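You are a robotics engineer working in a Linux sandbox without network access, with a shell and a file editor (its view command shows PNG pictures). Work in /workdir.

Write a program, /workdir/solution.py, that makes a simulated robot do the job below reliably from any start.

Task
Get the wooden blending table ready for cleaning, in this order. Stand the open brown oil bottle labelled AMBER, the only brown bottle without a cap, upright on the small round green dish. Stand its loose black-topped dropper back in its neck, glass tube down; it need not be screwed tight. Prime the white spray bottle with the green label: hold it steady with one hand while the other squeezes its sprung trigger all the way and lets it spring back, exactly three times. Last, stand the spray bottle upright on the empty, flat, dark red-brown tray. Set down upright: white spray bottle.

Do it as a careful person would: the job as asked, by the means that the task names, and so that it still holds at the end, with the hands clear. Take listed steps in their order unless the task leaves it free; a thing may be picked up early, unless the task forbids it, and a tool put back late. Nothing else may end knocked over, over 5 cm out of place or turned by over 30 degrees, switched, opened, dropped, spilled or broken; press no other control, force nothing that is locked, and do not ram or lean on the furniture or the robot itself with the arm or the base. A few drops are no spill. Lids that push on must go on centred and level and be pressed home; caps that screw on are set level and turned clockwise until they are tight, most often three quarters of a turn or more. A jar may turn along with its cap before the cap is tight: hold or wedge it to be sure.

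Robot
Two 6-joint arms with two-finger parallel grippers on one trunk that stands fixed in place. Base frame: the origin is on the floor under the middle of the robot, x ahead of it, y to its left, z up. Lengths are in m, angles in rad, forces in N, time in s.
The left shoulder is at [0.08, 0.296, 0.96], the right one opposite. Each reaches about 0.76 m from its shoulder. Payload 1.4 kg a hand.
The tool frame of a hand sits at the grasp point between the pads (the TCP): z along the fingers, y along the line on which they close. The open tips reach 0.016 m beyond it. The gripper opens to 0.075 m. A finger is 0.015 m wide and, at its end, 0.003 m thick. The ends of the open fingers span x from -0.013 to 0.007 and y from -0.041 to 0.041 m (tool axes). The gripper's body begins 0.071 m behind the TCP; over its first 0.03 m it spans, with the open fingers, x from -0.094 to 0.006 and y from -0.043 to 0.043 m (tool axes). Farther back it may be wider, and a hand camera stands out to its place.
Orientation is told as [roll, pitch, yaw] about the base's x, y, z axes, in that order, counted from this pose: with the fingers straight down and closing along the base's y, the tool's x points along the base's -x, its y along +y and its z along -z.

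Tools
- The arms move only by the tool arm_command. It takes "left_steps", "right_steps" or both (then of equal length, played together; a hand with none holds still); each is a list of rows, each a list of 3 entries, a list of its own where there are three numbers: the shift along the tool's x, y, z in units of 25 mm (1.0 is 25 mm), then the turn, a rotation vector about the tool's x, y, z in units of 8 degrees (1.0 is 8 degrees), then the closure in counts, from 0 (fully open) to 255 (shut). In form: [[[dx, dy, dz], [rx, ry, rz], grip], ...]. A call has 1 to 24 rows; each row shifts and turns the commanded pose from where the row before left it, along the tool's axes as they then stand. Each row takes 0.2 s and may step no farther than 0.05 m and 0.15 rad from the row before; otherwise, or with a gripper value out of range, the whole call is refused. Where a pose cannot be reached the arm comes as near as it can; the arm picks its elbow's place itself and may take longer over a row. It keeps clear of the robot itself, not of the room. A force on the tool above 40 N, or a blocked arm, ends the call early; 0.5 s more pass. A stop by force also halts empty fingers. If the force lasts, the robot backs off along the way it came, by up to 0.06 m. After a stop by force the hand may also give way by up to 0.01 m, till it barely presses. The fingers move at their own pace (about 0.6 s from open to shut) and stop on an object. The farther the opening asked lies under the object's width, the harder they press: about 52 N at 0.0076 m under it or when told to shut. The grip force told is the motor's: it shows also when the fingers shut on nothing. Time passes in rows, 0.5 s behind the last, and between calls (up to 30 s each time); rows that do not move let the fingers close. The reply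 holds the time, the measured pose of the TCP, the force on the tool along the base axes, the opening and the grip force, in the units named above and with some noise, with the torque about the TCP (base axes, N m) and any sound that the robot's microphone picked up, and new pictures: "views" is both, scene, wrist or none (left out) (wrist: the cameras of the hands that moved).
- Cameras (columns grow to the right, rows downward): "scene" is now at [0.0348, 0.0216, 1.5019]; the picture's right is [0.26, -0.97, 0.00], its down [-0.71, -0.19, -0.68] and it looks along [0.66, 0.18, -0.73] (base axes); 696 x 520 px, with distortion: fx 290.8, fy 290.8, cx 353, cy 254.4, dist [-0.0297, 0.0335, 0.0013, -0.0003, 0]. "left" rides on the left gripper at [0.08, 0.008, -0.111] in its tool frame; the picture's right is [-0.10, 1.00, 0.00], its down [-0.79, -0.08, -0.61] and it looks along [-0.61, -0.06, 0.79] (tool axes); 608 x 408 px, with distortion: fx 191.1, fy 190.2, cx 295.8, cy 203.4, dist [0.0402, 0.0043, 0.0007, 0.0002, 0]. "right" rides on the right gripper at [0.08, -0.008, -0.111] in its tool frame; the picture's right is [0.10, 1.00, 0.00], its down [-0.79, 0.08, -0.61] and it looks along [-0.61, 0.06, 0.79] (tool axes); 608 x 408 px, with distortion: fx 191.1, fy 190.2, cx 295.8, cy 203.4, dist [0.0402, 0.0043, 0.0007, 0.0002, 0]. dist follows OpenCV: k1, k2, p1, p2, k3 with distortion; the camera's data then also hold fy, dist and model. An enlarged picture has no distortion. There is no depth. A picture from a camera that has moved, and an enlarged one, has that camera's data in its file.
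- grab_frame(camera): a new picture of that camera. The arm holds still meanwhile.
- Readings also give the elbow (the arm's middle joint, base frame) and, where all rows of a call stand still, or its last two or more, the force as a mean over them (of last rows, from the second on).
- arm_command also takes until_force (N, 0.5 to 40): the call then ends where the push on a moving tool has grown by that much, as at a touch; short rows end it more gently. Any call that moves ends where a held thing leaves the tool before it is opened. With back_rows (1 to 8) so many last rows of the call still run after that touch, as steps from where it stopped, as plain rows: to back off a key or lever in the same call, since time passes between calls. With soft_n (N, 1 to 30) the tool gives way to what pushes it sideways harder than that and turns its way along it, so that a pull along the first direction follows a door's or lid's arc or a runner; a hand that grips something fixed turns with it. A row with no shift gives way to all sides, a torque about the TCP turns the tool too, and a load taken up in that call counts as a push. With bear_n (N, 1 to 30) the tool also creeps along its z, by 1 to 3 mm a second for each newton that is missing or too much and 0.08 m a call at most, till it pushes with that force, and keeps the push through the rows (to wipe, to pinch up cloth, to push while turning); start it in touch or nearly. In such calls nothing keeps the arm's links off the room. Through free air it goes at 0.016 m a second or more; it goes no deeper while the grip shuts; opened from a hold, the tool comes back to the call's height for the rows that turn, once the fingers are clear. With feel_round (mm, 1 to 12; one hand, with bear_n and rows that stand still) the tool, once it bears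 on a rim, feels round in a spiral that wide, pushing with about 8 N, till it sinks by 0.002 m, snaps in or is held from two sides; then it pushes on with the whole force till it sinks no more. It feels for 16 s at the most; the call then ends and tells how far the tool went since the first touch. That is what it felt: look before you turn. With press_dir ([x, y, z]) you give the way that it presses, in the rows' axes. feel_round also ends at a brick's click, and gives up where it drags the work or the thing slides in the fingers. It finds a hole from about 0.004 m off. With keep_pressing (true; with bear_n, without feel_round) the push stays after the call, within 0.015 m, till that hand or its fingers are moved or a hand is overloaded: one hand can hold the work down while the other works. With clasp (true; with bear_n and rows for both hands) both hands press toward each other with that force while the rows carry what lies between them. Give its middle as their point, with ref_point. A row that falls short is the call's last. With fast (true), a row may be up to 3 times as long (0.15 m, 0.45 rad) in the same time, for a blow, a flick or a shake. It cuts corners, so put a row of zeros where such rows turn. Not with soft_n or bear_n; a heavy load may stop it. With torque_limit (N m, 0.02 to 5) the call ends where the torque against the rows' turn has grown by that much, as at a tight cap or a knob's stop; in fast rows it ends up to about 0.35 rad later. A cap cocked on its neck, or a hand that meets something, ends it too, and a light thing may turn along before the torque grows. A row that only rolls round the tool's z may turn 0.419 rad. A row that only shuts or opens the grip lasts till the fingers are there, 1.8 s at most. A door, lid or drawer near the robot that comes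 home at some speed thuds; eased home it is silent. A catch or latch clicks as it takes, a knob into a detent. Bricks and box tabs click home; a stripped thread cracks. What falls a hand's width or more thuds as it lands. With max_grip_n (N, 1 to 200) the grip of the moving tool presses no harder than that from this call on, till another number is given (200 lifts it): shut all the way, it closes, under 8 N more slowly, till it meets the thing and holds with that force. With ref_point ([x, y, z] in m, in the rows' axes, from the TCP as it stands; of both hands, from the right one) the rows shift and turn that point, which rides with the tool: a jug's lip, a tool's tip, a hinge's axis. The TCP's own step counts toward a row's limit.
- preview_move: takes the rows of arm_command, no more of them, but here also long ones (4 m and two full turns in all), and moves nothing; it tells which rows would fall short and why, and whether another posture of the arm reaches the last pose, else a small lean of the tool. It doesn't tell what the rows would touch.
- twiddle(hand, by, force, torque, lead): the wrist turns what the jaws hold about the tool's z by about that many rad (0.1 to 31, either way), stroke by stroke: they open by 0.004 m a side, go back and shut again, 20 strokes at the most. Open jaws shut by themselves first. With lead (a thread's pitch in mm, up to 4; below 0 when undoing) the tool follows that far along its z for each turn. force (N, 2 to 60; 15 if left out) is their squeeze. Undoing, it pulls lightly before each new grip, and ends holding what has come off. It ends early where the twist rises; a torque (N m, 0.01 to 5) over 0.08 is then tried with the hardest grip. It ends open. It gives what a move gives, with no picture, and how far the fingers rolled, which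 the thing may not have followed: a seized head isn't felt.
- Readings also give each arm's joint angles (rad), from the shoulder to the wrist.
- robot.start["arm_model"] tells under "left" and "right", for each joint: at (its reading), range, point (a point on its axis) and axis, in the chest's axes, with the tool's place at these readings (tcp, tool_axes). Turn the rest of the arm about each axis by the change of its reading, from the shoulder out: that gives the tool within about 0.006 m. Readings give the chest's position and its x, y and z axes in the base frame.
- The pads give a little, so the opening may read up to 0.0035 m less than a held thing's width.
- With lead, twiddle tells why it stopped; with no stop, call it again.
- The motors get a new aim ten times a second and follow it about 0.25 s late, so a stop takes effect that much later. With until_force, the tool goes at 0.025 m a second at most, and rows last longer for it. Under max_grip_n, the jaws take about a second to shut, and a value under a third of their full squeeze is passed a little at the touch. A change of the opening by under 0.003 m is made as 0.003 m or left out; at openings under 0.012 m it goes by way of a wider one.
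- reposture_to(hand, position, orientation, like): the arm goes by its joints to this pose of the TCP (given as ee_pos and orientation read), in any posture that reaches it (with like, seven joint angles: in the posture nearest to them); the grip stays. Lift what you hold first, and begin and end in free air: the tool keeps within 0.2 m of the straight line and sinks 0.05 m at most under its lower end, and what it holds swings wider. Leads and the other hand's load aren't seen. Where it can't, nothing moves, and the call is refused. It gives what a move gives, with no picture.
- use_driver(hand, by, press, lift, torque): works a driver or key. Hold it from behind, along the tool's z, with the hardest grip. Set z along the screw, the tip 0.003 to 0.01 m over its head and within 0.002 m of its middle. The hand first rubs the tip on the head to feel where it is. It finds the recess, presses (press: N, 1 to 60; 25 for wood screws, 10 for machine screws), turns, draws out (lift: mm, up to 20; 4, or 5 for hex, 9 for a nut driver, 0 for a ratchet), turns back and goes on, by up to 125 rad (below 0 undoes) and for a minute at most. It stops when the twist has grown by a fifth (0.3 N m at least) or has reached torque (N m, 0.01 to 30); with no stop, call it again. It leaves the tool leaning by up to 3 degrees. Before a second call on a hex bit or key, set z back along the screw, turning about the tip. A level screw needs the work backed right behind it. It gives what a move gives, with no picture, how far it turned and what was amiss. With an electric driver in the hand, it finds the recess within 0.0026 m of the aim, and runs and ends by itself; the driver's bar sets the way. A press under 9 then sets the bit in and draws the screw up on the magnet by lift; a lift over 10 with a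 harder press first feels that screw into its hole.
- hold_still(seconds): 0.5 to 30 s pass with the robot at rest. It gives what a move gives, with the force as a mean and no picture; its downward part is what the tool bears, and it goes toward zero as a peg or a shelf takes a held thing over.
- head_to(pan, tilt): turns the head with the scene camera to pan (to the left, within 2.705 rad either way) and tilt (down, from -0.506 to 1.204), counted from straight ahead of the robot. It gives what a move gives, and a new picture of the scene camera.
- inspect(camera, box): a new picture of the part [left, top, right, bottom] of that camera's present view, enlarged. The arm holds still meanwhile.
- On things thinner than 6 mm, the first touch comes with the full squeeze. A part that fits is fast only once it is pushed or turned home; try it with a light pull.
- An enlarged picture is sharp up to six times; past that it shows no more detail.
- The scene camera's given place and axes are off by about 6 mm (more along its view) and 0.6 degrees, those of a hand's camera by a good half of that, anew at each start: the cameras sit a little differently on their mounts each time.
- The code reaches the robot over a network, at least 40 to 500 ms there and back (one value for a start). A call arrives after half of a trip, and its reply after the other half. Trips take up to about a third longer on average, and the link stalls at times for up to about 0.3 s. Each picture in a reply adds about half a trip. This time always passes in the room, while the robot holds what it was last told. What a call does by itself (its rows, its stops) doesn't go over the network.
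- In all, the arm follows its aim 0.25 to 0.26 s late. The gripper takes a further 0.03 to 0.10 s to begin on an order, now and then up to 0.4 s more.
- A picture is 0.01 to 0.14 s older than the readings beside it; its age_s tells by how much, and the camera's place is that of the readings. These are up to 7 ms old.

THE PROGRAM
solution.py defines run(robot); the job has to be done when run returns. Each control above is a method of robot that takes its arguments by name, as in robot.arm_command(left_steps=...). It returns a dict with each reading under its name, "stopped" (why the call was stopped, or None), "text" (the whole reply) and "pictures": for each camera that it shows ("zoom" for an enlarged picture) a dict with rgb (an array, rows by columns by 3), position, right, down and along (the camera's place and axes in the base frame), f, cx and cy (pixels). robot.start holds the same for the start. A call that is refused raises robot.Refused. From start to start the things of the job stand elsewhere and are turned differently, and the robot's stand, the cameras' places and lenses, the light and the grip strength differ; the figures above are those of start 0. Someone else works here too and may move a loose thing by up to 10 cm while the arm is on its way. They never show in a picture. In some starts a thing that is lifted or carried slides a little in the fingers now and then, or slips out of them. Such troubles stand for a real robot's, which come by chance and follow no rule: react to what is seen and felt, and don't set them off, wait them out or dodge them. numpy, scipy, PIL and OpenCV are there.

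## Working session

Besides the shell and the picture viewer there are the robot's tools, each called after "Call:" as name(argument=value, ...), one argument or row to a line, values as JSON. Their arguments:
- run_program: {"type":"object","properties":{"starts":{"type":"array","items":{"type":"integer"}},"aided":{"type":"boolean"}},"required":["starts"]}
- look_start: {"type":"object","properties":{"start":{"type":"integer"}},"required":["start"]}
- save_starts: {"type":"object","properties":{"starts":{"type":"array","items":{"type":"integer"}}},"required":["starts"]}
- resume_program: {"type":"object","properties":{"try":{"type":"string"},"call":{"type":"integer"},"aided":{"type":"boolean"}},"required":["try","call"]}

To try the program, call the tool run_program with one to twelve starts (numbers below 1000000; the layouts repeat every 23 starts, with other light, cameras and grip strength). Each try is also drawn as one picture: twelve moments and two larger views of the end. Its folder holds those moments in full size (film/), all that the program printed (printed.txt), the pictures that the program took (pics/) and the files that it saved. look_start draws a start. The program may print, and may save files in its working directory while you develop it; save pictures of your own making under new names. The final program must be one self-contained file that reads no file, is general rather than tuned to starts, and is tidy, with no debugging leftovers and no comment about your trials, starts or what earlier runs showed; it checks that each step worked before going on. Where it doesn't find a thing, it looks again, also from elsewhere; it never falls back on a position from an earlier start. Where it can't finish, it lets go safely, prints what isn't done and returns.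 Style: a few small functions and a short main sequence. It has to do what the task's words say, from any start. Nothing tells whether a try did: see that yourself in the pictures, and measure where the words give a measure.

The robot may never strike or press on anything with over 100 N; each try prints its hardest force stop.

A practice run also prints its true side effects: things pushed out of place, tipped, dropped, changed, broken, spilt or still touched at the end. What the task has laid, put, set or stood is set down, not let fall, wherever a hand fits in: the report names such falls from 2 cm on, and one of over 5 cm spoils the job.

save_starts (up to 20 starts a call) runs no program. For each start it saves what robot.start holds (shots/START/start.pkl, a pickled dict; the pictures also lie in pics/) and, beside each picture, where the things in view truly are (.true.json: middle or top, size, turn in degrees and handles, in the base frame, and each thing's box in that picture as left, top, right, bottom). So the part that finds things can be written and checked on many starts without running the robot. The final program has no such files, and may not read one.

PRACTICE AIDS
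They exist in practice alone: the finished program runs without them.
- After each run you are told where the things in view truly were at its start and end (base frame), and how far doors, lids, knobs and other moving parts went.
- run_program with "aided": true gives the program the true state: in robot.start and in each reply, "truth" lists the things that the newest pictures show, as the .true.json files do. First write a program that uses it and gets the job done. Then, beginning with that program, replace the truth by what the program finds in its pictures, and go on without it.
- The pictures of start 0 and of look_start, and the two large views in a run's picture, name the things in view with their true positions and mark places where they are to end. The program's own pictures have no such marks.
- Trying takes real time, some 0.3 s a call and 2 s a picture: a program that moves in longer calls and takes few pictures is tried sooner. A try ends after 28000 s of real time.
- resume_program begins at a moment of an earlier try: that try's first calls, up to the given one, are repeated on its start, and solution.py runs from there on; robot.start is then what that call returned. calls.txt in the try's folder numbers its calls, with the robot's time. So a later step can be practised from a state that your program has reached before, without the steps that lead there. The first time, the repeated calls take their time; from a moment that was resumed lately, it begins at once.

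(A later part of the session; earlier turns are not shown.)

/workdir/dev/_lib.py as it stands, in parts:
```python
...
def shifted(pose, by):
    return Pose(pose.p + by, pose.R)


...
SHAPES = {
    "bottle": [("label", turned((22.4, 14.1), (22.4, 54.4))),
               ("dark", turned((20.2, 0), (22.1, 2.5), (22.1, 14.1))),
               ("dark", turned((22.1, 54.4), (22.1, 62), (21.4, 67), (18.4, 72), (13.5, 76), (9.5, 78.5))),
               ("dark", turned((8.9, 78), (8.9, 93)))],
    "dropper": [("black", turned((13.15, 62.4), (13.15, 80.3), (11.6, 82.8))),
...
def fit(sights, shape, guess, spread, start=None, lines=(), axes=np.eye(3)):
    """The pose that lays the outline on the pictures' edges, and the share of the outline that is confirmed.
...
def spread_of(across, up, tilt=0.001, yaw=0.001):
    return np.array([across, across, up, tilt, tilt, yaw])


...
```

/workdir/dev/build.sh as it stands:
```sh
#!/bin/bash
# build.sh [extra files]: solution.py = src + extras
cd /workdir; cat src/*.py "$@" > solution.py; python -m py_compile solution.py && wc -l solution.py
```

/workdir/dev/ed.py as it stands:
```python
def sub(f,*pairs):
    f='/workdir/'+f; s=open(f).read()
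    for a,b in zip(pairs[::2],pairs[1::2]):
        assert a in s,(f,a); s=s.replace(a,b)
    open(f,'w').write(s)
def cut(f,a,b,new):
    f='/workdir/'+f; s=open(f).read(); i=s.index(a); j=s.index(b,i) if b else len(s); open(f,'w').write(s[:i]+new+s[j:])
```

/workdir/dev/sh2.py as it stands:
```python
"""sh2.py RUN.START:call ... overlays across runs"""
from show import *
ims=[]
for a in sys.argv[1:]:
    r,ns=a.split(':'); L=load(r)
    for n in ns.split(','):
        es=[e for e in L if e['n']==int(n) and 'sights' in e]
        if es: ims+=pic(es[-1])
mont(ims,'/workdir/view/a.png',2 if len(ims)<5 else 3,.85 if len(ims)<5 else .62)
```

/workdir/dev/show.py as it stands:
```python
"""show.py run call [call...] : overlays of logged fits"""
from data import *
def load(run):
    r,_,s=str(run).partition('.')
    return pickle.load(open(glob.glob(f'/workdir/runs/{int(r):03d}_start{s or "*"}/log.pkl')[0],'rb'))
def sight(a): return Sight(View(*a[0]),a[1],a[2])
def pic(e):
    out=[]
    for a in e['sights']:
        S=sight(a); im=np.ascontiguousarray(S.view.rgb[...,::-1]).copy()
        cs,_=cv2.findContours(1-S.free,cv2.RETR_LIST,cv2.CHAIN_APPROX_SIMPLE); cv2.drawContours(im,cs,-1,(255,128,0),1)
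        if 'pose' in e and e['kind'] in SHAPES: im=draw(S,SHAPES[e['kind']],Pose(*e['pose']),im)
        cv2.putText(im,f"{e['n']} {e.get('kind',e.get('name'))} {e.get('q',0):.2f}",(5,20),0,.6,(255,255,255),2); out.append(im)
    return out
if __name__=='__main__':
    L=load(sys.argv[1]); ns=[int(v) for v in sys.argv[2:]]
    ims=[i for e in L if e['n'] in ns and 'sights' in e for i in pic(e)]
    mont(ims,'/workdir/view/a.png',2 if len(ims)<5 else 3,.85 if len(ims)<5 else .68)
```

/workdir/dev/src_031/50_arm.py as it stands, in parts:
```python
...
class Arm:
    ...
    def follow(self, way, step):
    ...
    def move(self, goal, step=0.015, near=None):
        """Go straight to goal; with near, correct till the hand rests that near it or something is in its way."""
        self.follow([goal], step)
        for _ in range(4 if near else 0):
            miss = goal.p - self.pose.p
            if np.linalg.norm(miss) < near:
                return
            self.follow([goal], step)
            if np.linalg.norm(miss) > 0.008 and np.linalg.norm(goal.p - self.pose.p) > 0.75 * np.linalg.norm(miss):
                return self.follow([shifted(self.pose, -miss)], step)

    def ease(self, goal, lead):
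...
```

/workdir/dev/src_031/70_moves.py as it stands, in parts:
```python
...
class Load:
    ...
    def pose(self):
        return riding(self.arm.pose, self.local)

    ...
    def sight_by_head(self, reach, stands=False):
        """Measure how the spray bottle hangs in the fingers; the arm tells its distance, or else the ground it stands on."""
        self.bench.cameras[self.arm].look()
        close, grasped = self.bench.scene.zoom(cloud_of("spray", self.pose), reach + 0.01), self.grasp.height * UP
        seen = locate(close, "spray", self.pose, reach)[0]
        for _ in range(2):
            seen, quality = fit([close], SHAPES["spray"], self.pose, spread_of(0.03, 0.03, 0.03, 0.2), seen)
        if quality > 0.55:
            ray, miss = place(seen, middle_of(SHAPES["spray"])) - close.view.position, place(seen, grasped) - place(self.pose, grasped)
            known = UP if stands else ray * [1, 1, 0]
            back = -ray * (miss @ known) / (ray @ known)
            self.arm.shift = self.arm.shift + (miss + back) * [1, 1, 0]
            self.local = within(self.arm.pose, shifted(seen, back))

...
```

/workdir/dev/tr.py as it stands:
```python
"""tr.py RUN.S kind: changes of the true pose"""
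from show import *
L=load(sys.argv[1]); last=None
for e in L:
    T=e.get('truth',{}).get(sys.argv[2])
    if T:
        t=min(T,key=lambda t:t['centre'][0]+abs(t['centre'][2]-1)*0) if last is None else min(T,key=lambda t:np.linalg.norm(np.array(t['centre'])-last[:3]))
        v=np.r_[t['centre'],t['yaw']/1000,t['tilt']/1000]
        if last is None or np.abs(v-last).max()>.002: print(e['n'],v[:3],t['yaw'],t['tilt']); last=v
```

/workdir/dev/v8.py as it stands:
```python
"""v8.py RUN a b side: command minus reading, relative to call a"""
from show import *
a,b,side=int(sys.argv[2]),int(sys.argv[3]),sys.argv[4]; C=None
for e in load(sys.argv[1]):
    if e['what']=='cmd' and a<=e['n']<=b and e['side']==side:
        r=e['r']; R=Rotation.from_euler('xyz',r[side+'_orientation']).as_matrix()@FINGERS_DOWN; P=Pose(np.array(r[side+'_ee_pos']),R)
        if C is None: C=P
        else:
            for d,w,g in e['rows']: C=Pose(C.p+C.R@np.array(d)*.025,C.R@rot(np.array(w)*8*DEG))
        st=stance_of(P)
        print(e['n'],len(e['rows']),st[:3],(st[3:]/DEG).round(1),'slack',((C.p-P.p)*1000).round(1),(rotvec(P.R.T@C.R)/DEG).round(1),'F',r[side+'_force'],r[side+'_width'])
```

```bash
cd /workdir/dev; python - <<'E'
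from ed import *
sub('src/70_moves.py',
"""        for _ in range(2):
            seen, quality = fit([close], SHAPES["spray"], self.pose, spread_of(0.03, 0.03, 0.03, 0.2), seen)""",
"""        for _ in range(4):
            seen, quality = fit([close], SHAPES["spray"], self.pose, spread_of(0.03, 0.03, 0.08, 0.3), seen)""")
sub('src/50_arm.py',
"""        for _ in range(4 if near else 0):
            miss = goal.p - self.pose.p
            if np.linalg.norm(miss) < near:
                return
            self.follow([goal], step)
            if np.linalg.norm(miss) > 0.008 and np.linalg.norm(goal.p - self.pose.p) > 0.75 * np.linalg.norm(miss):
                return self.follow([shifted(self.pose, -miss)], step)
""",
"""        unmet = np.zeros(3)
        for _ in range(5 if near else 0):
            miss = goal.p - self.pose.p
            if np.linalg.norm(miss) < near:
                return
            self.follow([goal], step)
            left = goal.p - self.pose.p
            unmet += left
            if np.linalg.norm(unmet) > 0.016 and np.linalg.norm(left) > max(0.006, 0.75 * np.linalg.norm(miss)):
                return self.follow([shifted(self.pose, -unmet)], step)
""")
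E
grep -c . ../runs/031_start55/log.txt; python - <<'E'
import pickle,glob,numpy as np
E
```

```text
230
```

```bash
cd /workdir/dev; python - <<'E'
from ed import *
sub('src/50_arm.py', "range(5 if near else 0)", "range(4 if near else 0)")
E
cd ..; dev/build.sh dev/hook.py
```

```text
1642 solution.py
```

Call:
run_program(
  starts=[57,58,59,60,61,62,63,64,65,66,67,68],
  aided=true,
)

```text
start 57: the program ran to its end; ended at 364 s after 345 calls; force stops 0; side effects: none; picture: runs/032_start57/film.png
truly, at the start (base frame, m): dropper bottle middle [0.644, 0.179, 0.977], turned -80.0 degrees; card dish middle [0.455, 0.234, 0.935], turned -131.0 degrees; dropper cap middle [0.57, 0.3, 0.985], turned -90.0 degrees; trigger bottle of glass cleaner middle [0.562, 0.023, 1.065], turned 103.0 degrees; spray bottle trigger middle [0.57, -0.013, 1.155], turned to -0.0 degrees (shut 0.0, open 20.0); card tray middle [0.473, -0.235, 0.936], turned 3.0 degrees; dropper bottle middle [0.712, 0.257, 0.977], turned -43.0 degrees; dropper bottle middle [0.718, 0.306, 0.977], turned -133.0 degrees; dropper bottle middle [0.718, 0.359, 0.977], turned 72.0 degrees; dropper bottle middle [0.677, 0.501, 0.977], turned -126.0 degrees; dropper cap middle [0.712, 0.257, 1.004], turned -43.0 degrees; dropper cap middle [0.718, 0.306, 1.004], turned -133.0 degrees; dropper cap middle [0.718, 0.359, 1.004], turned 72.0 degrees; dropper cap middle [0.677, 0.501, 1.004], turned -126.0 degrees
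truly, at the end (base frame, m): dropper bottle middle [0.46, 0.232, 0.981], turned -87.0 degrees; card dish middle [0.455, 0.234, 0.935], turned -131.0 degrees; dropper cap middle [0.46, 0.232, 1.01], turned -110.0 degrees; trigger bottle of glass cleaner middle [0.468, -0.235, 1.071], turned 3.0 degrees; spray bottle trigger middle [0.431, -0.237, 1.161], turned to -0.0 degrees (shut 0.0, open 20.0); card tray middle [0.473, -0.235, 0.936], turned 3.0 degrees
truly, parts that move: spray bottle trigger turns from 0 (shut) to 20 (open) degrees: -0 at the start, -0 to 20 on the way, -0 at the end
the spray bottle is not in the middle of the tray
Done.

start 58: the program ran to its end; ended at 238 s after 245 calls; force stops 0; side effects: none; picture: runs/032_start58/film.png
truly, at the start (base frame, m): dropper bottle middle [0.707, 0.025, 0.977], turned 87.0 degrees; card dish middle [0.426, 0.075, 0.935], turned 79.0 degrees; dropper cap middle [0.57, 0.2, 0.985], turned -90.0 degrees; trigger bottle of glass cleaner middle [0.483, -0.069, 1.065], turned -105.0 degrees; spray bottle trigger middle [0.492, -0.033, 1.155], turned to -0.0 degrees (shut 0.0, open 20.0); card tray middle [0.529, -0.234, 0.936], turned -84.0 degrees; dropper bottle middle [0.677, 0.401, 0.977], turned -126.0 degrees; dropper cap middle [0.677, 0.401, 1.004], turned -126.0 degrees; dropper bottle middle [0.681, 0.455, 0.977], turned 167.0 degrees; dropper bottle middle [0.718, 0.259, 0.977], turned 72.0 degrees; dropper bottle middle [0.718, 0.206, 0.977], turned -133.0 degrees; dropper cap middle [0.681, 0.455, 1.004], turned 167.0 degrees; dropper cap middle [0.718, 0.259, 1.004], turned 72.0 degrees; dropper bottle middle [0.712, 0.157, 0.977], turned -43.0 degrees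; dropper cap middle [0.718, 0.206, 1.004], turned -133.0 degrees
truly, at the end (base frame, m): dropper bottle middle [0.707, 0.025, 0.977], turned 87.0 degrees; card dish middle [0.426, 0.075, 0.935], turned 79.0 degrees; dropper cap middle [0.57, 0.2, 0.985], turned -90.0 degrees; trigger bottle of glass cleaner middle [0.603, -0.04, 1.065], turned -125.0 degrees; spray bottle trigger middle [0.624, -0.01, 1.155], turned to -0.0 degrees (shut 0.0, open 20.0); card tray middle [0.529, -0.234, 0.936], turned -84.0 degrees
truly, parts that move: spray bottle trigger turns from 0 (shut) to 20 (open) degrees: -0 at the start, -0 to -0 on the way, -0 at the end
there is no way to reach and carry the thing
there is no way to reach and carry the thing
there is no way to reach and carry the thing
there is no way to reach and carry the thing
there is no way to reach and carry the thing
there is no way to reach and carry the thing
there is no way to reach and carry the thing
there is no way to reach and carry the thing
there is no way to reach and carry the thing
Not done: stand the bottle on the dish; stand the dropper in the neck; prime the spray bottle; stand the spray bottle on the tray

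start 59: the program ran to its end; ended at 393 s after 333 calls; force stops 0; side effects: none; picture: runs/032_start59/film.png
truly, at the start (base frame, m): dropper bottle middle [0.641, 0.285, 0.977], turned -26.0 degrees; card dish middle [0.481, 0.383, 0.935], turned -32.0 degrees; trigger bottle of glass cleaner middle [0.33, 0.244, 1.065], turned 44.0 degrees; spray bottle trigger middle [0.304, 0.219, 1.155], turned to -0.0 degrees (shut 0.0, open 20.0); card tray middle [0.505, 0.034, 0.936], turned 112.0 degrees; dropper cap middle [0.612, 0.457, 1.004], turned -43.0 degrees; dropper bottle middle [0.612, 0.457, 0.977], turned -43.0 degrees; dropper cap middle [0.618, 0.506, 1.004], turned -133.0 degrees; dropper bottle middle [0.618, 0.506, 0.977], turned -133.0 degrees; dropper cap middle [0.618, 0.559, 1.004], turned 72.0 degrees; dropper bottle middle [0.618, 0.559, 0.977], turned 72.0 degrees; dropper bottle middle [0.716, 0.4, 0.994], turned 146.0 degrees; dropper bottle middle [0.716, 0.349, 0.994], turned -145.0 degrees; dropper bottle middle [0.713, 0.457, 0.994], turned 170.0 degrees; dropper cap middle [0.577, 0.701, 1.004], turned -126.0 degrees; dropper bottle middle [0.577, 0.701, 0.977], turned -126.0 degrees
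truly, at the end (base frame, m): dropper bottle middle [0.485, 0.385, 0.981], turned -36.0 degrees; card dish middle [0.481, 0.383, 0.935], turned -32.0 degrees; dropper cap middle [0.485, 0.385, 1.01], turned -91.0 degrees; trigger bottle of glass cleaner middle [0.507, 0.037, 1.071], turned 107.0 degrees; spray bottle trigger middle [0.518, 0.002, 1.161], turned to -0.0 degrees (shut 0.0, open 20.0); card tray middle [0.505, 0.034, 0.936], turned 112.0 degrees; dropper cap middle [0.612, 0.457, 1.004], turned -43.0 degrees; dropper cap middle [0.618, 0.506, 1.004], turned -133.0 degrees; dropper bottle middle [0.612, 0.457, 0.977], turned -43.0 degrees; dropper cap middle [0.618, 0.559, 1.004], turned 72.0 degrees; dropper bottle middle [0.618, 0.506, 0.977], turned -133.0 degrees
truly, parts that move: spray bottle trigger turns from 0 (shut) to 20 (open) degrees: -0 at the start, -0 to 20 on the way, -0 at the end
Done.

start 60: the program ran to its end; ended at 374 s after 347 calls; force stops 0; side effects: none; picture: runs/032_start60/film.png
truly, at the start (base frame, m): dropper bottle middle [0.679, 0.155, 0.977], turned 9.0 degrees; card dish middle [0.5, 0.196, 0.935], turned -73.0 degrees; dropper cap middle [0.57, 0.3, 0.985], turned -90.0 degrees; trigger bottle of glass cleaner middle [0.522, 0.052, 1.065], turned -63.0 degrees; spray bottle trigger middle [0.505, 0.085, 1.155], turned to -0.0 degrees (shut 0.0, open 20.0); card tray middle [0.468, -0.155, 0.936], turned -30.0 degrees; dropper bottle middle [0.712, 0.257, 0.977], turned -43.0 degrees; dropper bottle middle [0.718, 0.306, 0.977], turned -133.0 degrees; dropper bottle middle [0.718, 0.359, 0.977], turned 72.0 degrees; dropper bottle middle [0.677, 0.501, 0.977], turned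 -126.0 degrees; dropper cap middle [0.712, 0.257, 1.004], turned -43.0 degrees; dropper cap middle [0.718, 0.306, 1.004], turned -133.0 degrees; dropper cap middle [0.718, 0.359, 1.004], turned 72.0 degrees; blotter stand middle [0.74, -0.25, 0.95], turned -90.0 degrees; dropper cap middle [0.677, 0.501, 1.004], turned -126.0 degrees
truly, at the end (base frame, m): dropper bottle middle [0.502, 0.194, 0.981], turned 9.0 degrees; card dish middle [0.5, 0.196, 0.935], turned -73.0 degrees; dropper cap middle [0.502, 0.194, 1.01], turned -97.0 degrees; trigger bottle of glass cleaner middle [0.465, -0.158, 1.071], turned -29.0 degrees; spray bottle trigger middle [0.433, -0.14, 1.161], turned to -0.0 degrees (shut 0.0, open 20.0); card tray middle [0.468, -0.155, 0.936], turned -30.0 degrees
truly, parts that move: spray bottle trigger turns from 0 (shut) to 20 (open) degrees: -0 at the start, -0 to 20 on the way, -0 at the end
Done.

start 61: the program ran to its end; ended at 633 s after 458 calls; force stops 0; side effects: none; picture: runs/032_start61/film.png
truly, at the start (base frame, m): dropper bottle middle [0.607, 0.165, 0.977], turned 3.0 degrees; card dish middle [0.428, 0.142, 0.935], turned -5.0 degrees; dropper cap middle [0.57, 0.3, 0.985], turned -90.0 degrees; trigger bottle of glass cleaner middle [0.467, 0.032, 1.065], turned -170.0 degrees; card tray middle [0.534, -0.218, 0.936], turned -158.0 degrees; dropper bottle middle [0.712, 0.257, 0.977], turned -43.0 degrees; dropper bottle middle [0.718, 0.306, 0.977], turned -133.0 degrees; dropper cap middle [0.712, 0.257, 1.004], turned -43.0 degrees; dropper bottle middle [0.718, 0.359, 0.977], turned 72.0 degrees; blotter stand middle [0.74, -0.25, 0.95], turned -90.0 degrees; dropper cap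 middle [0.718, 0.306, 1.004], turned -133.0 degrees
truly, at the end (base frame, m): dropper bottle middle [0.429, 0.141, 0.981], turned 6.0 degrees; card dish middle [0.428, 0.142, 0.935], turned -5.0 degrees; dropper cap middle [0.429, 0.141, 1.01], turned -140.0 degrees; trigger bottle of glass cleaner middle [0.532, -0.214, 1.071], turned -158.0 degrees; spray bottle trigger middle [0.566, -0.201, 1.161], turned to -0.0 degrees (shut 0.0, open 20.0); card tray middle [0.534, -0.218, 0.936], turned -158.0 degrees
truly, parts that move: spray bottle trigger turns from 0 (shut) to 20 (open) degrees: -0 at the start, -0 to 20 on the way, -0 at the end
the left hand has lost its hold
Done.

start 62: the program ran to its end; ended at 292 s after 280 calls; force stops 0; side effects: none; picture: runs/032_start62/film.png
truly, at the start (base frame, m): dropper bottle middle [0.623, 0.106, 0.977], turned 15.0 degrees; card dish middle [0.464, 0.067, 0.935], turned -125.0 degrees; dropper cap middle [0.57, 0.2, 0.985], turned -90.0 degrees; trigger bottle of glass cleaner middle [0.544, -0.059, 1.065], turned -167.0 degrees; spray bottle trigger middle [0.58, -0.051, 1.155], turned to -0.0 degrees (shut 0.0, open 20.0); card tray middle [0.467, -0.224, 0.936], turned -5.0 degrees; dropper bottle middle [0.677, 0.401, 0.977], turned -126.0 degrees; dropper cap middle [0.677, 0.401, 1.004], turned -126.0 degrees; dropper bottle middle [0.681, 0.455, 0.977], turned 167.0 degrees; dropper bottle middle [0.718, 0.259, 0.977], turned 72.0 degrees; dropper cap middle [0.681, 0.455, 1.004], turned 167.0 degrees; dropper bottle middle [0.718, 0.206, 0.977], turned -133.0 degrees; dropper cap middle [0.718, 0.259, 1.004], turned 72.0 degrees; dropper bottle middle [0.712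, 0.157, 0.977], turned -43.0 degrees; dropper cap middle [0.718, 0.206, 1.004], turned -133.0 degrees
truly, at the end (base frame, m): dropper bottle middle [0.462, 0.057, 0.981], turned -26.0 degrees; card dish middle [0.464, 0.067, 0.935], turned -125.0 degrees; dropper cap middle [0.462, 0.057, 1.01], turned 178.0 degrees; trigger bottle of glass cleaner middle [0.47, -0.224, 1.071], turned 175.0 degrees; spray bottle trigger middle [0.506, -0.227, 1.161], turned to -0.0 degrees (shut 0.0, open 20.0); card tray middle [0.467, -0.224, 0.936], turned -5.0 degrees
truly, parts that move: spray bottle trigger turns from 0 (shut) to 20 (open) degrees: -0 at the start, -0 to 20 on the way, -0 at the end
Done.

start 63: the program ran to its end; ended at 515 s after 450 calls; force stops 0; side effects: none; picture: runs/032_start63/film.png
truly, at the start (base frame, m): dropper bottle middle [0.651, -0.124, 0.977], turned -169.0 degrees; card dish middle [0.434, -0.123, 0.935], turned -30.0 degrees; dropper cap middle [0.57, 0.1, 0.985], turned -90.0 degrees; trigger bottle of glass cleaner middle [0.559, -0.191, 1.065], turned 77.0 degrees; spray bottle trigger middle [0.551, -0.227, 1.155], turned to -0.0 degrees (shut 0.0, open 20.0); card tray middle [0.542, -0.374, 0.936], turned 129.0 degrees; dropper bottle middle [0.677, 0.301, 0.977], turned -126.0 degrees; dropper bottle middle [0.681, 0.355, 0.977], turned 167.0 degrees; dropper cap middle [0.677, 0.301, 1.004], turned -126.0 degrees; dropper cap middle [0.681, 0.355, 1.004], turned 167.0 degrees; dropper bottle middle [0.725, 0.395, 0.977], turned -73.0 degrees; dropper bottle middle [0.718, 0.159, 0.977], turned 72.0 degrees; dropper cap middle [0.725, 0.395, 1.004], turned -73.0 degrees
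truly, at the end (base frame, m): dropper bottle middle [0.439, -0.121, 0.981], turned -170.0 degrees; card dish middle [0.434, -0.123, 0.935], turned -30.0 degrees; dropper cap middle [0.439, -0.121, 1.01], turned -164.0 degrees; trigger bottle of glass cleaner middle [0.537, -0.372, 1.071], turned 126.0 degrees; spray bottle trigger middle [0.559, -0.402, 1.161], turned to -0.0 degrees (shut 0.0, open 20.0); card tray middle [0.542, -0.374, 0.936], turned 129.0 degrees
truly, parts that move: spray bottle trigger turns from 0 (shut) to 20 (open) degrees: -0 at the start, -0 to 20 on the way, -0 at the end
the tube missed the neck
Done.

start 64: the program ran to its end; ended at 324 s after 331 calls; force stops 0; side effects: none; picture: runs/032_start64/film.png
truly, at the start (base frame, m): dropper bottle middle [0.662, 0.207, 0.977], turned 51.0 degrees; card dish middle [0.443, 0.225, 0.935], turned 56.0 degrees; dropper cap middle [0.52, 0.35, 0.985], turned -90.0 degrees; trigger bottle of glass cleaner middle [0.502, 0.099, 1.065], turned -169.0 degrees; card tray middle [0.447, -0.078, 0.936], turned -121.0 degrees; dropper cap middle [0.662, 0.307, 1.004], turned -43.0 degrees; dropper bottle middle [0.662, 0.307, 0.977], turned -43.0 degrees; dropper cap middle [0.668, 0.356, 1.004], turned -133.0 degrees; dropper bottle middle [0.668, 0.356, 0.977], turned -133.0 degrees; dropper cap middle [0.668, 0.409, 1.004], turned 72.0 degrees; dropper bottle middle [0.668, 0.409, 0.977], turned 72.0 degrees; dropper cap middle [0.627, 0.551, 1.004], turned -126.0 degrees; dropper bottle middle [0.627, 0.551, 0.977], turned -126.0 degrees; dropper cap middle [0.723, 0.448, 1.004], turned 142.0 degrees; dropper cap middle [0.631, 0.605, 1.004], turned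 167.0 degrees; dropper bottle middle [0.723, 0.448, 0.977], turned 142.0 degrees
truly, at the end (base frame, m): dropper bottle middle [0.446, 0.223, 0.981], turned 51.0 degrees; card dish middle [0.443, 0.225, 0.935], turned 56.0 degrees; dropper cap middle [0.446, 0.223, 1.01], turned -112.0 degrees; trigger bottle of glass cleaner middle [0.448, -0.078, 1.071], turned -119.0 degrees; spray bottle trigger middle [0.465, -0.046, 1.161], turned to -0.0 degrees (shut 0.0, open 20.0); card tray middle [0.447, -0.078, 0.936], turned -121.0 degrees; dropper cap middle [0.627, 0.551, 1.004], turned -126.0 degrees; dropper cap middle [0.668, 0.409, 1.004], turned 72.0 degrees; dropper cap middle [0.668, 0.356, 1.004], turned -133.0 degrees; dropper cap middle [0.662, 0.307, 1.004], turned -43.0 degrees
truly, parts that move: spray bottle trigger turns from 0 (shut) to 20 (open) degrees: -0 at the start, -0 to 20 on the way, -0 at the end
Done.

start 65: the program ran to its end; ended at 486 s after 480 calls; force stops 0; side effects: oil amber tipped; spray tipped; spray on the floor; tip dish broken; spray was dropped, not set down; picture: runs/032_start65/film.png
truly, at the start (base frame, m): dropper bottle middle [0.698, 0.139, 0.977], turned -122.0 degrees; card dish middle [0.584, 0.16, 0.935], turned -59.0 degrees; dropper cap middle [0.57, 0.3, 0.985], turned -90.0 degrees; trigger bottle of glass cleaner middle [0.438, -0.004, 1.065], turned 149.0 degrees; spray bottle trigger middle [0.47, -0.023, 1.155], turned to -0.0 degrees (shut 0.0, open 20.0); card tray middle [0.561, -0.224, 0.936], turned 135.0 degrees; dropper bottle middle [0.712, 0.257, 0.977], turned -43.0 degrees; dropper bottle middle [0.718, 0.306, 0.977], turned -133.0 degrees;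 dropper bottle middle [0.718, 0.359, 0.977], turned 72.0 degrees; dropper bottle middle [0.677, 0.501, 0.977], turned -126.0 degrees; dropper cap middle [0.712, 0.257, 1.004], turned -43.0 degrees; dropper cap middle [0.718, 0.306, 1.004], turned -133.0 degrees; dropper cap middle [0.718, 0.359, 1.004], turned 72.0 degrees; blotter stand middle [0.74, -0.25, 0.95], turned -90.0 degrees; dropper cap middle [0.677, 0.501, 1.004], turned -126.0 degrees
truly, at the end (base frame, m): dropper bottle middle [0.68, 0.144, 0.952], turned -100.0 degrees; card dish middle [8.899, -404.1, -59.995], turned -53.0 degrees; dropper cap middle [0.57, 0.3, 0.985], turned -90.0 degrees; trigger bottle of glass cleaner middle [0.399, 0.599, 0.027], turned 174.0 degrees; spray bottle trigger middle [0.445, 0.685, 0.025], turned to -0.0 degrees (shut 0.0, open 20.0); card tray middle [0.561, -0.224, 0.936], turned 135.0 degrees
truly, parts that move: spray bottle trigger turns from 0 (shut) to 20 (open) degrees: -0 at the start, -0 to -0 on the way, -0 at the end
the dish has been moved
the dish has been moved
the dish has been moved
the dish has been moved
the bottle came to rest too high
the left hand has lost its hold
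the spray is not to be seen
the spray is not to be seen
the spray is not to be seen
the spray is not to be seen
the spray is not to be seen
the spray is not to be seen
the spray is not to be seen
the spray is not to be seen
the spray is not to be seen
the spray is not to be seen
Not done: stand the bottle on the dish; stand the dropper in the neck; prime the spray bottle; stand the spray bottle on the tray

start 66: the program ran to its end; ended at 272 s after 285 calls; force stops 0; side effects: none; picture: runs/032_start66/film.png
truly, at the start (base frame, m): dropper bottle middle [0.664, 0.05, 0.977], turned 103.0 degrees; card dish middle [0.496, 0.067, 0.935], turned -121.0 degrees; dropper cap middle [0.52, 0.25, 0.985], turned -90.0 degrees; trigger bottle of glass cleaner middle [0.542, -0.069, 1.065], turned 66.0 degrees; spray bottle trigger middle [0.527, -0.103, 1.155], turned to -0.0 degrees (shut 0.0, open 20.0); card tray middle [0.403, -0.141, 0.936], turned -99.0 degrees; dropper cap middle [0.627, 0.451, 1.004], turned -126.0 degrees; dropper bottle middle [0.627, 0.451, 0.977], turned -126.0 degrees; dropper cap middle [0.668, 0.309, 1.004], turned 72.0 degrees; dropper cap middle [0.668, 0.256, 1.004], turned -133.0 degrees; dropper bottle middle [0.668, 0.309, 0.977], turned 72.0 degrees; dropper cap middle [0.662, 0.207, 1.004], turned -43.0 degrees; dropper bottle middle [0.668, 0.256, 0.977], turned -133.0 degrees; dropper bottle middle [0.662, 0.207, 0.977], turned -43.0 degrees; dropper cap middle [0.631, 0.505, 1.004], turned 167.0 degrees; dropper bottle middle [0.631, 0.505, 0.977], turned 167.0 degrees
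truly, at the end (base frame, m): dropper bottle middle [0.499, 0.066, 0.981], turned 96.0 degrees; card dish middle [0.496, 0.067, 0.935], turned -121.0 degrees; dropper cap middle [0.499, 0.066, 1.01], turned -144.0 degrees; trigger bottle of glass cleaner middle [0.409, -0.142, 1.071], turned 79.0 degrees; spray bottle trigger middle [0.402, -0.178, 1.161], turned to -0.0 degrees (shut 0.0, open 20.0); card tray middle [0.403, -0.141, 0.936], turned -99.0 degrees; dropper cap middle [0.627, 0.451, 1.004], turned -126.0 degrees; dropper cap middle [0.631, 0.505, 1.004], turned 167.0 degrees; dropper bottle middle [0.627, 0.451, 0.977], turned -126.0 degrees
truly, parts that move: spray bottle trigger turns from 0 (shut) to 20 (open) degrees: -0 at the start, -0 to 20 on the way, -0 at the end
Done.

start 67: the program ran to its end; ended at 432 s after 380 calls; force stops 0; side effects: none; picture: runs/032_start67/film.png
truly, at the start (base frame, m): dropper bottle middle [0.706, 0.112, 0.977], turned 135.0 degrees; card dish middle [0.394, 0.253, 0.935], turned -67.0 degrees; dropper cap middle [0.52, 0.35, 0.985], turned -90.0 degrees; trigger bottle of glass cleaner middle [0.548, 0.181, 1.065], turned 160.0 degrees; spray bottle trigger middle [0.583, 0.168, 1.155], turned to -0.0 degrees (shut 0.0, open 20.0); card tray middle [0.558, -0.221, 0.936], turned -111.0 degrees; dropper cap middle [0.662, 0.307, 1.004], turned -43.0 degrees; dropper bottle middle [0.662, 0.307, 0.977], turned -43.0 degrees; dropper cap middle [0.668, 0.356, 1.004], turned -133.0 degrees; dropper bottle middle [0.668, 0.356, 0.977], turned -133.0 degrees; dropper cap middle [0.668, 0.409, 1.004], turned 72.0 degrees; dropper bottle middle [0.668, 0.409, 0.977], turned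 72.0 degrees; dropper cap middle [0.627, 0.551, 1.004], turned -126.0 degrees; dropper bottle middle [0.627, 0.551, 0.977], turned -126.0 degrees; dropper cap middle [0.723, 0.448, 1.004], turned 142.0 degrees; dropper cap middle [0.631, 0.605, 1.004], turned 167.0 degrees
truly, at the end (base frame, m): dropper bottle middle [0.401, 0.252, 0.981], turned 135.0 degrees; card dish middle [0.394, 0.253, 0.935], turned -67.0 degrees; dropper cap middle [0.401, 0.252, 1.01], turned -114.0 degrees; trigger bottle of glass cleaner middle [0.547, -0.227, 1.071], turned 70.0 degrees; spray bottle trigger middle [0.535, -0.262, 1.161], turned to -0.0 degrees (shut 0.0, open 20.0); card tray middle [0.558, -0.221, 0.936], turned -111.0 degrees; dropper cap middle [0.627, 0.551, 1.004], turned -126.0 degrees; dropper cap middle [0.662, 0.307, 1.004], turned -43.0 degrees; dropper cap middle [0.668, 0.409, 1.004], turned 72.0 degrees; dropper cap middle [0.668, 0.356, 1.004], turned -133.0 degrees
truly, parts that move: spray bottle trigger turns from 0 (shut) to 20 (open) degrees: -0 at the start, -0 to 20 on the way, -0 at the end; balance power switch turns from -10 (shut) to 10 (open) degrees: -10 at the start, -10 to -10 on the way, -10 at the end
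Done.

start 68: the program ran to its end; ended at 468 s after 438 calls; force stops 0; side effects: dilution tipped; spray tipped; dilution was pushed out of place; spray was dropped, not set down; picture: runs/032_start68/film.png
truly, at the start (base frame, m): dropper bottle middle [0.697, 0.024, 0.977], turned 124.0 degrees; card dish middle [0.428, 0.092, 0.935], turned 83.0 degrees; dropper cap middle [0.57, 0.2, 0.985], turned -90.0 degrees; trigger bottle of glass cleaner middle [0.557, -0.021, 1.065], turned -171.0 degrees; card tray middle [0.477, -0.292, 0.936], turned -174.0 degrees; dropper bottle middle [0.677, 0.401, 0.977], turned -126.0 degrees; dropper bottle middle [0.718, 0.259, 0.977], turned 72.0 degrees; dropper bottle middle [0.718, 0.206, 0.977], turned -133.0 degrees; dropper bottle middle [0.712, 0.157, 0.977], turned -43.0 degrees; dropper cap middle [0.677, 0.401, 1.004], turned -126.0 degrees; dropper cap middle [0.718, 0.259, 1.004], turned 72.0 degrees; dropper cap middle [0.718, 0.206, 1.004], turned -133.0 degrees; dropper bottle middle [0.681, 0.455, 0.977], turned 167.0 degrees; dropper cap middle [0.712, 0.157, 1.004], turned -43.0 degrees
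truly, at the end (base frame, m): dropper bottle middle [0.429, 0.093, 0.981], turned 115.0 degrees; card dish middle [0.428, 0.092, 0.935], turned 83.0 degrees; dropper cap middle [0.429, 0.093, 1.01], turned -134.0 degrees; trigger bottle of glass cleaner middle [0.686, -0.01, 0.958], turned 176.0 degrees; spray bottle trigger middle [0.73, 0.077, 0.958], turned to -0.0 degrees (shut 0.0, open 20.0); card tray middle [0.477, -0.292, 0.936], turned -174.0 degrees
truly, parts that move: spray bottle trigger turns from 0 (shut) to 20 (open) degrees: -0 at the start, -0 to -0 on the way, -0 at the end
the right hand has lost its hold
the spray is not to be seen
the spray is not to be seen
the spray is not to be seen
the spray is not to be seen
the spray is not to be seen
the spray is not to be seen
the spray is not to be seen
the spray is not to be seen
Not done: prime the spray bottle; stand the spray bottle on the tray
```

```bash
cd /workdir; for s in 58 65 68 61 63; do echo == $s; grep -E 'PLAN|SETBACK|COLLAR|SURVEY unseen \[.[a-z]|Error|TEXT [^c]|lowered' runs/032_start$s/log.txt | cut -c1-150 | head -24; done
```

```text
== 58
#20 t15 PLAN spray -> None right z0.187 p0 h31->15 [ 0.489 -0.064] [ 0.615 -0.09 ]
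#70 t71 lowered to [3.6 1.6 0. ]
#79 t79 PLAN spray -> None right z0.187 p0 h32->15 [ 0.624 -0.087] [ 0.555 -0.06 ]
#127 t135 lowered to [-3.4 -1.5 -0. ]
#137 t146 PLAN spray -> None right z0.187 p0 h29->15 [ 0.545 -0.067] [ 0.615 -0.03 ]
#182 t197 lowered to [-1.8 -1.4  0. ]
#191 t207 SETBACK there is no way to reach and carry the thing
#197 t210 SETBACK there is no way to reach and carry the thing
#203 t213 SETBACK there is no way to reach and carry the thing
#209 t217 SETBACK there is no way to reach and carry the thing
#215 t220 SETBACK there is no way to reach and carry the thing
#221 t223 SETBACK there is no way to reach and carry the thing
#227 t226 SETBACK there is no way to reach and carry the thing
#233 t230 SETBACK there is no way to reach and carry the thing
#239 t233 SETBACK there is no way to reach and carry the thing
== 65
#19 t14 PLAN bottle -> dish left z0.056 p25 h350->350 [0.692 0.143] [0.577 0.164]
#49 t47 SETBACK the dish has been moved
#64 t59 SETBACK the dish has been moved
#79 t71 SETBACK the dish has been moved
#93 t82 SETBACK the dish has been moved
#107 t90 SURVEY unseen ['dish'] gone ['bottle', 'dish'] fallen [] edge 0.38 clutter 23
#125 t104 SURVEY unseen ['dish'] gone ['bottle', 'dish'] fallen [] edge 0.38 clutter 23
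#145 t122 SETBACK the bottle came to rest too high
#145 t122 lowered to [ 7.3 -0.5  0. ]
#166 t138 lowered to [0.1 0.6 0. ]
#187 t150 SURVEY unseen ['bottle', 'dish'] gone ['bottle', 'dish'] fallen ['fallen bottle'] edge 0.38 clutter 23
#187 t150 PLAN spray -> None left z0.065 p20 h-31->-45 [0.43  0.001] [ 0.45 -0.12]
#213 t186 SETBACK the left hand has lost its hold
#216 t194 TEXT thud None
#217 t195 TEXT thud None
#226 t195 SURVEY unseen ['spray', 'bottle', 'dish'] gone ['spray', 'bottle', 'dish'] fallen ['fallen bottle'] edge 0.38 clutter 24
#242 t224 SETBACK the spray is not to be seen
#252 t225 SURVEY unseen ['spray', 'bottle', 'dish'] gone ['spray', 'bottle', 'dish'] fallen ['fallen bottle'] edge 0.38 clutter 24
#266 t251 SETBACK the spray is not to be seen
#276 t252 SURVEY unseen ['spray', 'bottle', 'dish'] gone ['spray', 'bottle', 'dish'] fallen ['fallen bottle'] edge 0.38 clutter 24
#290 t278 SETBACK the spray is not to be seen
#300 t279 SURVEY unseen ['spray', 'bottle', 'dish'] gone ['spray', 'bottle', 'dish'] fallen ['fallen bottle'] edge 0.38 clutter 24
#314 t305 SETBACK the spray is not to be seen
#324 t306 SURVEY unseen ['spray', 'bottle', 'dish'] gone ['spray', 'bottle', 'dish'] fallen ['fallen bottle'] edge 0.38 clutter 24
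== 68
#12 t9 SURVEY unseen ['bottle'] gone ['bottle'] fallen [] edge 0.385 clutter 27
#26 t14 SURVEY unseen ['bottle'] gone ['bottle'] fallen [] edge 0.385 clutter 26
#26 t14 PLAN spray -> None right z0.187 p0 h54->-0 [ 0.556 -0.022] [ 0.605 -0.18 ]
#78 t72 lowered to [ 0.3 -0.2  0. ]
#88 t83 PLAN bottle -> dish left z0.056 p20 h340->330 [0.698 0.02 ] [0.43  0.088]
#137 t128 lowered to [-0.2  1.3  0. ]
#146 t137 PLAN dropper -> bottle left z0.076 p30 h10->-30 [0.572 0.195] [0.433 0.089]
#216 t195 COLLAR True true [ 0.  0. 29.] 0 0
#225 t204 PLAN spray -> None right z0.187 p0 h15->15 [ 0.609 -0.185] [ 0.55 -0.15]
#252 t234 TEXT None stopped in row 4 (right hand): the held thing left the tool; the commanded pose is now the measured one
#252 t234 SETBACK the right hand has lost its hold
#261 t242 SURVEY unseen ['spray'] gone ['spray'] fallen [] edge 0.385 clutter 26
#274 t266 SETBACK the spray is not to be seen
#280 t267 SURVEY unseen ['spray'] gone ['spray'] fallen [] edge 0.385 clutter 26
#293 t291 SETBACK the spray is not to be seen
#299 t292 SURVEY unseen ['spray'] gone ['spray'] fallen [] edge 0.39 clutter 26
#312 t316 SETBACK the spray is not to be seen
#317 t317 SURVEY unseen ['spray'] gone ['spray'] fallen [] edge 0.39 clutter 26
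#331 t341 SETBACK the spray is not to be seen
#337 t342 SURVEY unseen ['spray'] gone ['spray'] fallen [] edge 0.39 clutter 26
#354 t370 SETBACK the spray is not to be seen
#360 t371 SURVEY unseen ['spray'] gone ['spray'] fallen [] edge 0.39 clutter 26
#382 t404 SETBACK the spray is not to be seen
#389 t405 SURVEY unseen ['spray'] gone ['spray'] fallen [] edge 0.385 clutter 26
== 61
#19 t19 PLAN bottle -> dish left z0.056 p35 h350->330 [0.61  0.165] [0.432 0.142]
#40 t52 TEXT None stopped in row 5 (left hand): the held thing left the tool; the commanded pose is now the measured one
#40 t52 SETBACK the left hand has lost its hold
#54 t62 SURVEY unseen ['bottle'] gone ['bottle'] fallen ['fallen bottle'] edge 0.39 clutter 23
#54 t62 PLAN spray -> None right z0.065 p20 h11->30 [0.471 0.033] [ 0.46 -0.09]
#98 t131 lowered to [ 0.6 -1.  -0. ]
#113 t144 SURVEY unseen ['bottle'] gone ['bottle'] fallen ['fallen bottle'] edge 0.39 clutter 24
#113 t144 PLAN spray -> None right z0.065 p20 h29->45 [ 0.457 -0.09 ] [0.61 0.06]
#162 t220 lowered to [-1.9  0.3  0. ]
#176 t231 SURVEY unseen ['bottle'] gone ['bottle'] fallen ['fallen bottle'] edge 0.39 clutter 22
#176 t231 PLAN lay fallen bottle left p35 h-9->-75 [0.669 0.183] [ 0.46 -0.09]
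#216 t300 SURVEY unseen ['bottle'] gone ['bottle'] fallen ['fallen bottle'] edge 0.39 clutter 21
#216 t300 PLAN up fallen bottle right h-71->28 [ 0.466 -0.085]
#241 t351 SURVEY unseen ['bottle'] gone ['bottle'] fallen [] edge 0.39 clutter 21
#262 t372 lowered to [0.7 0.7 0. ]
#271 t383 PLAN dropper -> bottle left z0.076 p35 h20->-30 [0.576 0.3  ] [0.436 0.142]
#332 t457 COLLAR True true [ 0.  0. 29.] 0 0
#395 t546 PLAN spray -> tray right z0.065 p20 h45->22 [0.617 0.062] [ 0.54  -0.213]
#447 t618 lowered to [-3.  -1.6  0. ]
== 63
#13 t10 SURVEY unseen ['tray'] gone ['tray'] fallen [] edge 0.375 clutter 27
#23 t19 PLAN spray -> None right z0.187 p0 h-14->60 [ 0.542 -0.187] [0.44 0.24]
#87 t100 lowered to [-5.4 -3.4  0. ]
#97 t112 PLAN bottle -> dish right z0.056 p30 h20->20 [ 0.636 -0.123] [ 0.42  -0.122]
#136 t156 lowered to [2.6 2.5 0. ]
#146 t167 PLAN dropper -> bottle left z0.076 p25 h10->-60 [0.554 0.098] [ 0.425 -0.121]
#215 t246 SETBACK the tube missed the neck
#277 t299 COLLAR True true [ 0.  0. 29.] 0 0
#338 t382 PLAN spray -> tray right z0.187 p0 h46->24 [0.439 0.239] [ 0.525 -0.369]
#439 t502 lowered to [-1.6  2.5  0. ]
```

View /workdir/runs/032_start65/film.png

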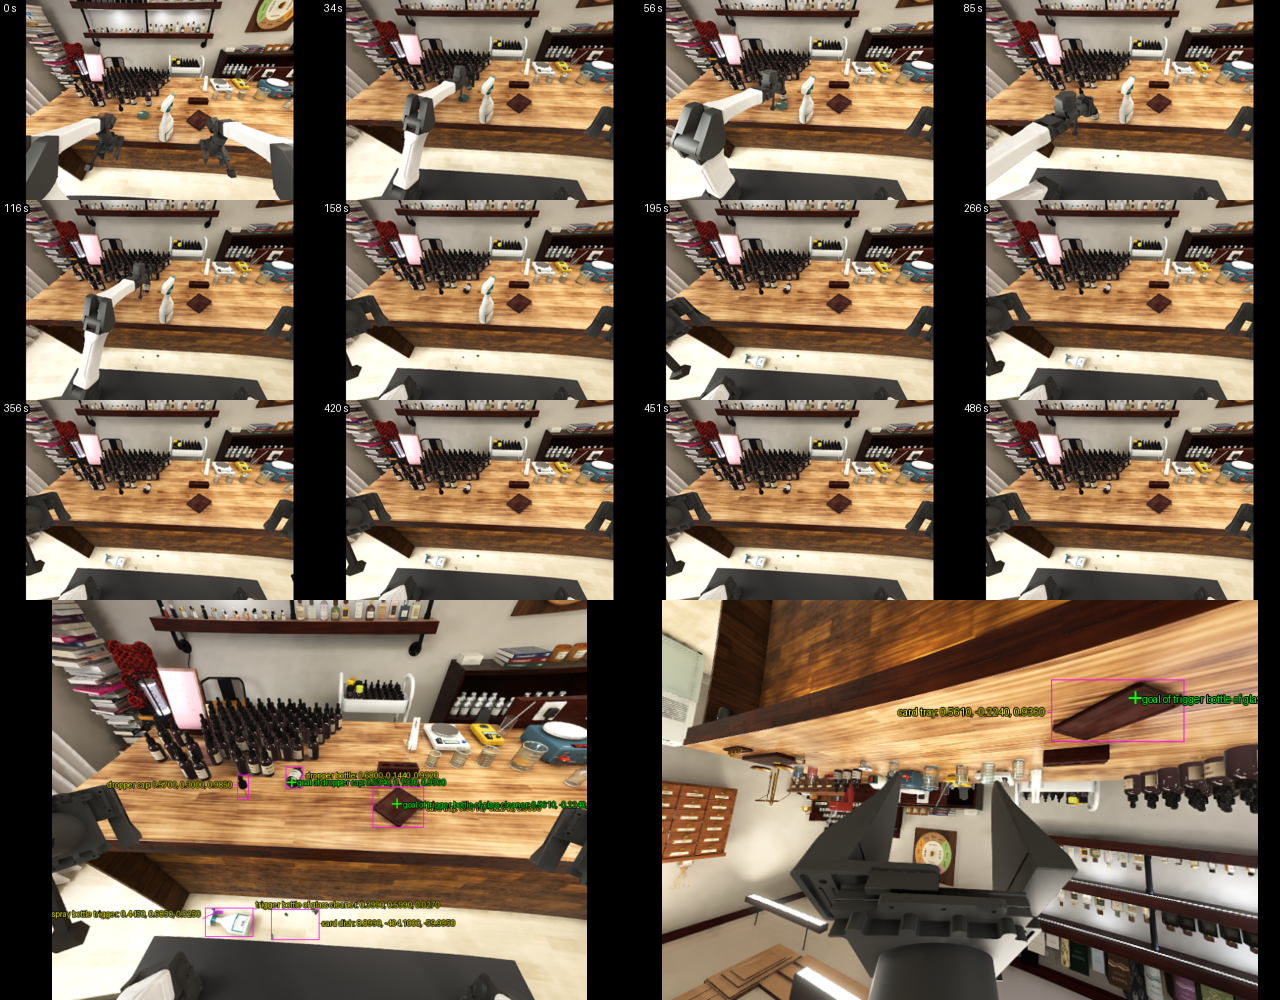

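```bash
cd /workdir/dev; awk -F'[# ]' '$2>=30 && $2<=80' ../runs/032_start65/log.txt | cut -c1-140; python tr.py 32.65 bottle | head; python tr.py 32.65 dish | head -6; python v8.py 32.65 33 48 left
```

```text
#33 t32   locate bottle q0.44 -guess [-0.7  1.6  0.6] -true [-7.   5.7  0.2] lean 0.0/0
#36 t37 shut left 0.0419 20.2 shift [-3.4 -0.4 -0.8] turn [-0.7  1.8  0.9]
#41 t40   fit bottle q0.10 -guess [ -5.6 -13.6 -10.2] -true [-13.3 -11.3  19.9] lean 1.2/1
#44 t44   fit bottle q0.13 -guess [ -7.2 -14.6   5.6] -true [-13.7 -13.2  40.7] lean 1.0/1
#47 t46   fit bottle q0.20 -guess [-0.6  6.2  4.4] -true [-8.   6.2 39.2] lean 1.9/1
#49 t47   locate dish q0.01 -guess [0. 0. 0.] -true [49.1  0.6  0.1] lean 0.0/0
#49 t47 SETBACK the dish has been moved
#59 t56   locate dish q0.01 -guess [0. 0. 0.] -true [58.1  1.6  0.1] lean 0.0/0
#60 t56   locate dish q1.00 -guess [1.2 1.4 0. ] -true [-5.8  3.4  0. ] lean 0.0/0
#60 t56 SURVEY unseen [] gone ['bottle'] fallen [] edge 0.38 clutter 23
#62 t56   fit bottle q0.13 -guess [ -4.4 -12.2   5.9] -true [-10.7 -11.2  39.8] lean 0.4/1
#64 t59   locate dish q0.02 -guess [0. 0. 0.] -true [43.2 -2.6  0. ] lean 0.0/0
#64 t59 SETBACK the dish has been moved
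#74 t68   locate dish q0.00 -guess [0. 0. 0.] -true [50.2 -3.6  0. ] lean 0.0/0
#75 t68   locate dish q0.98 -guess [1.  0.2 0. ] -true [-6.   3.2  0. ] lean 0.0/0
#75 t68 SURVEY unseen [] gone ['bottle'] fallen [] edge 0.38 clutter 23
#77 t68   fit bottle q0.23 -guess [ -1.    1.8 -15. ] -true [-6.6  2.7 19.8] lean 0.6/1
#79 t71   locate dish q0.03 -guess [0. 0. 0.] -true [35.  -3.8  0. ] lean 0.0/0
#79 t71 SETBACK the dish has been moved
4 [0.698 0.139 0.977] -122.0 0
41 [0.7   0.139 0.977] -104.0 1
44 [0.645 0.153 0.977] -103.0 1
47 [0.587 0.161 0.977] -104.0 1
59 [0.588 0.159 0.977] -104.0 1
64 [0.529 0.161 0.977] -113.0 2
74 [0.525 0.163 0.977] -113.0 1
79 [0.478 0.17  0.978] -114.0 4
88 [0.481 0.168 0.977] -114.0 1
93 [0.423 0.182 0.978] -114.0 3
4 [0.584 0.16  0.935] -59.0 0
47 [0.528 0.163 0.935] -51.0 0
59 [0.519 0.162 0.935] -49.0 0
64 [0.47  0.168 0.935] -53.0 0
74 [0.463 0.169 0.935] -53.0 0
79 [0.422 0.176 0.935] -55.0 0
34 1 [0.699 0.14  0.991] [-10.3  23.3] slack [0. 0. 0.] [0. 0. 0.] F [6.5, -1.5, 1.1] 0.075
35 1 [0.697 0.14  0.992] [-10.3  23.3] slack [0.  0.2 1.6] [ 0.  -0.1 -0.3] F [10.9, -3.2, 1.3] 0.075
36 1 [0.697 0.141 0.992] [-10.3  23.3] slack [ 0.3 -0.6  1.2] [-0.  -0.1 -0.1] F [5.0, -2.5, -0.1] 0.0419
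37 2 [0.695 0.142 0.993] [-10.3  24.3] slack [ 2.6 -1.5 12.4] [-0.  -1.  -0.1] F [-1.4, -0.3, -3.0] 0.0419
38 2 [0.698 0.141 1.01 ] [-10.3  23. ] slack [ 1.9 -1.7  6.4] [-0.  -0.8 -0.1] F [-1.3, 0.3, -2.4] 0.0419
39 2 [0.697 0.14  1.021] [-10.4  23.1] slack [ 1.8 -0.5  5. ] [-0.1 -0.6 -0.2] F [-1.1, -0.3, -2.7] 0.0423
42 5 [0.643 0.152 1.027] [-10.   22.6] slack [-1.9 -2.  -2.2] [-0.   0.3  0.1] F [6.6, -1.3, 0.2] 0.0181
45 5 [0.585 0.16  1.026] [-10.5  22.2] slack [-4.2 -0.8 -8.1] [-0.3  1.5  0.2] F [6.6, -1.7, 1.7] 0.0181
48 1 [0.584 0.16  1.026] [-10.3  22.2] slack [ -6.4   0.5 -14.9] [-0.3  2.8  0.1] F [5.1, -2.0, 2.0] 0.0181
```

```bash
cd /workdir/dev; python sh2.py 32.65:40,43,46,53 2>&1 | tail -3
```

```text
  File "/workdir/dev/mont.py", line 9, in mont
    h=max(i.shape[0] for i in ims); w=max(i.shape[1] for i in ims)
ValueError: max() iterable argument is empty
```

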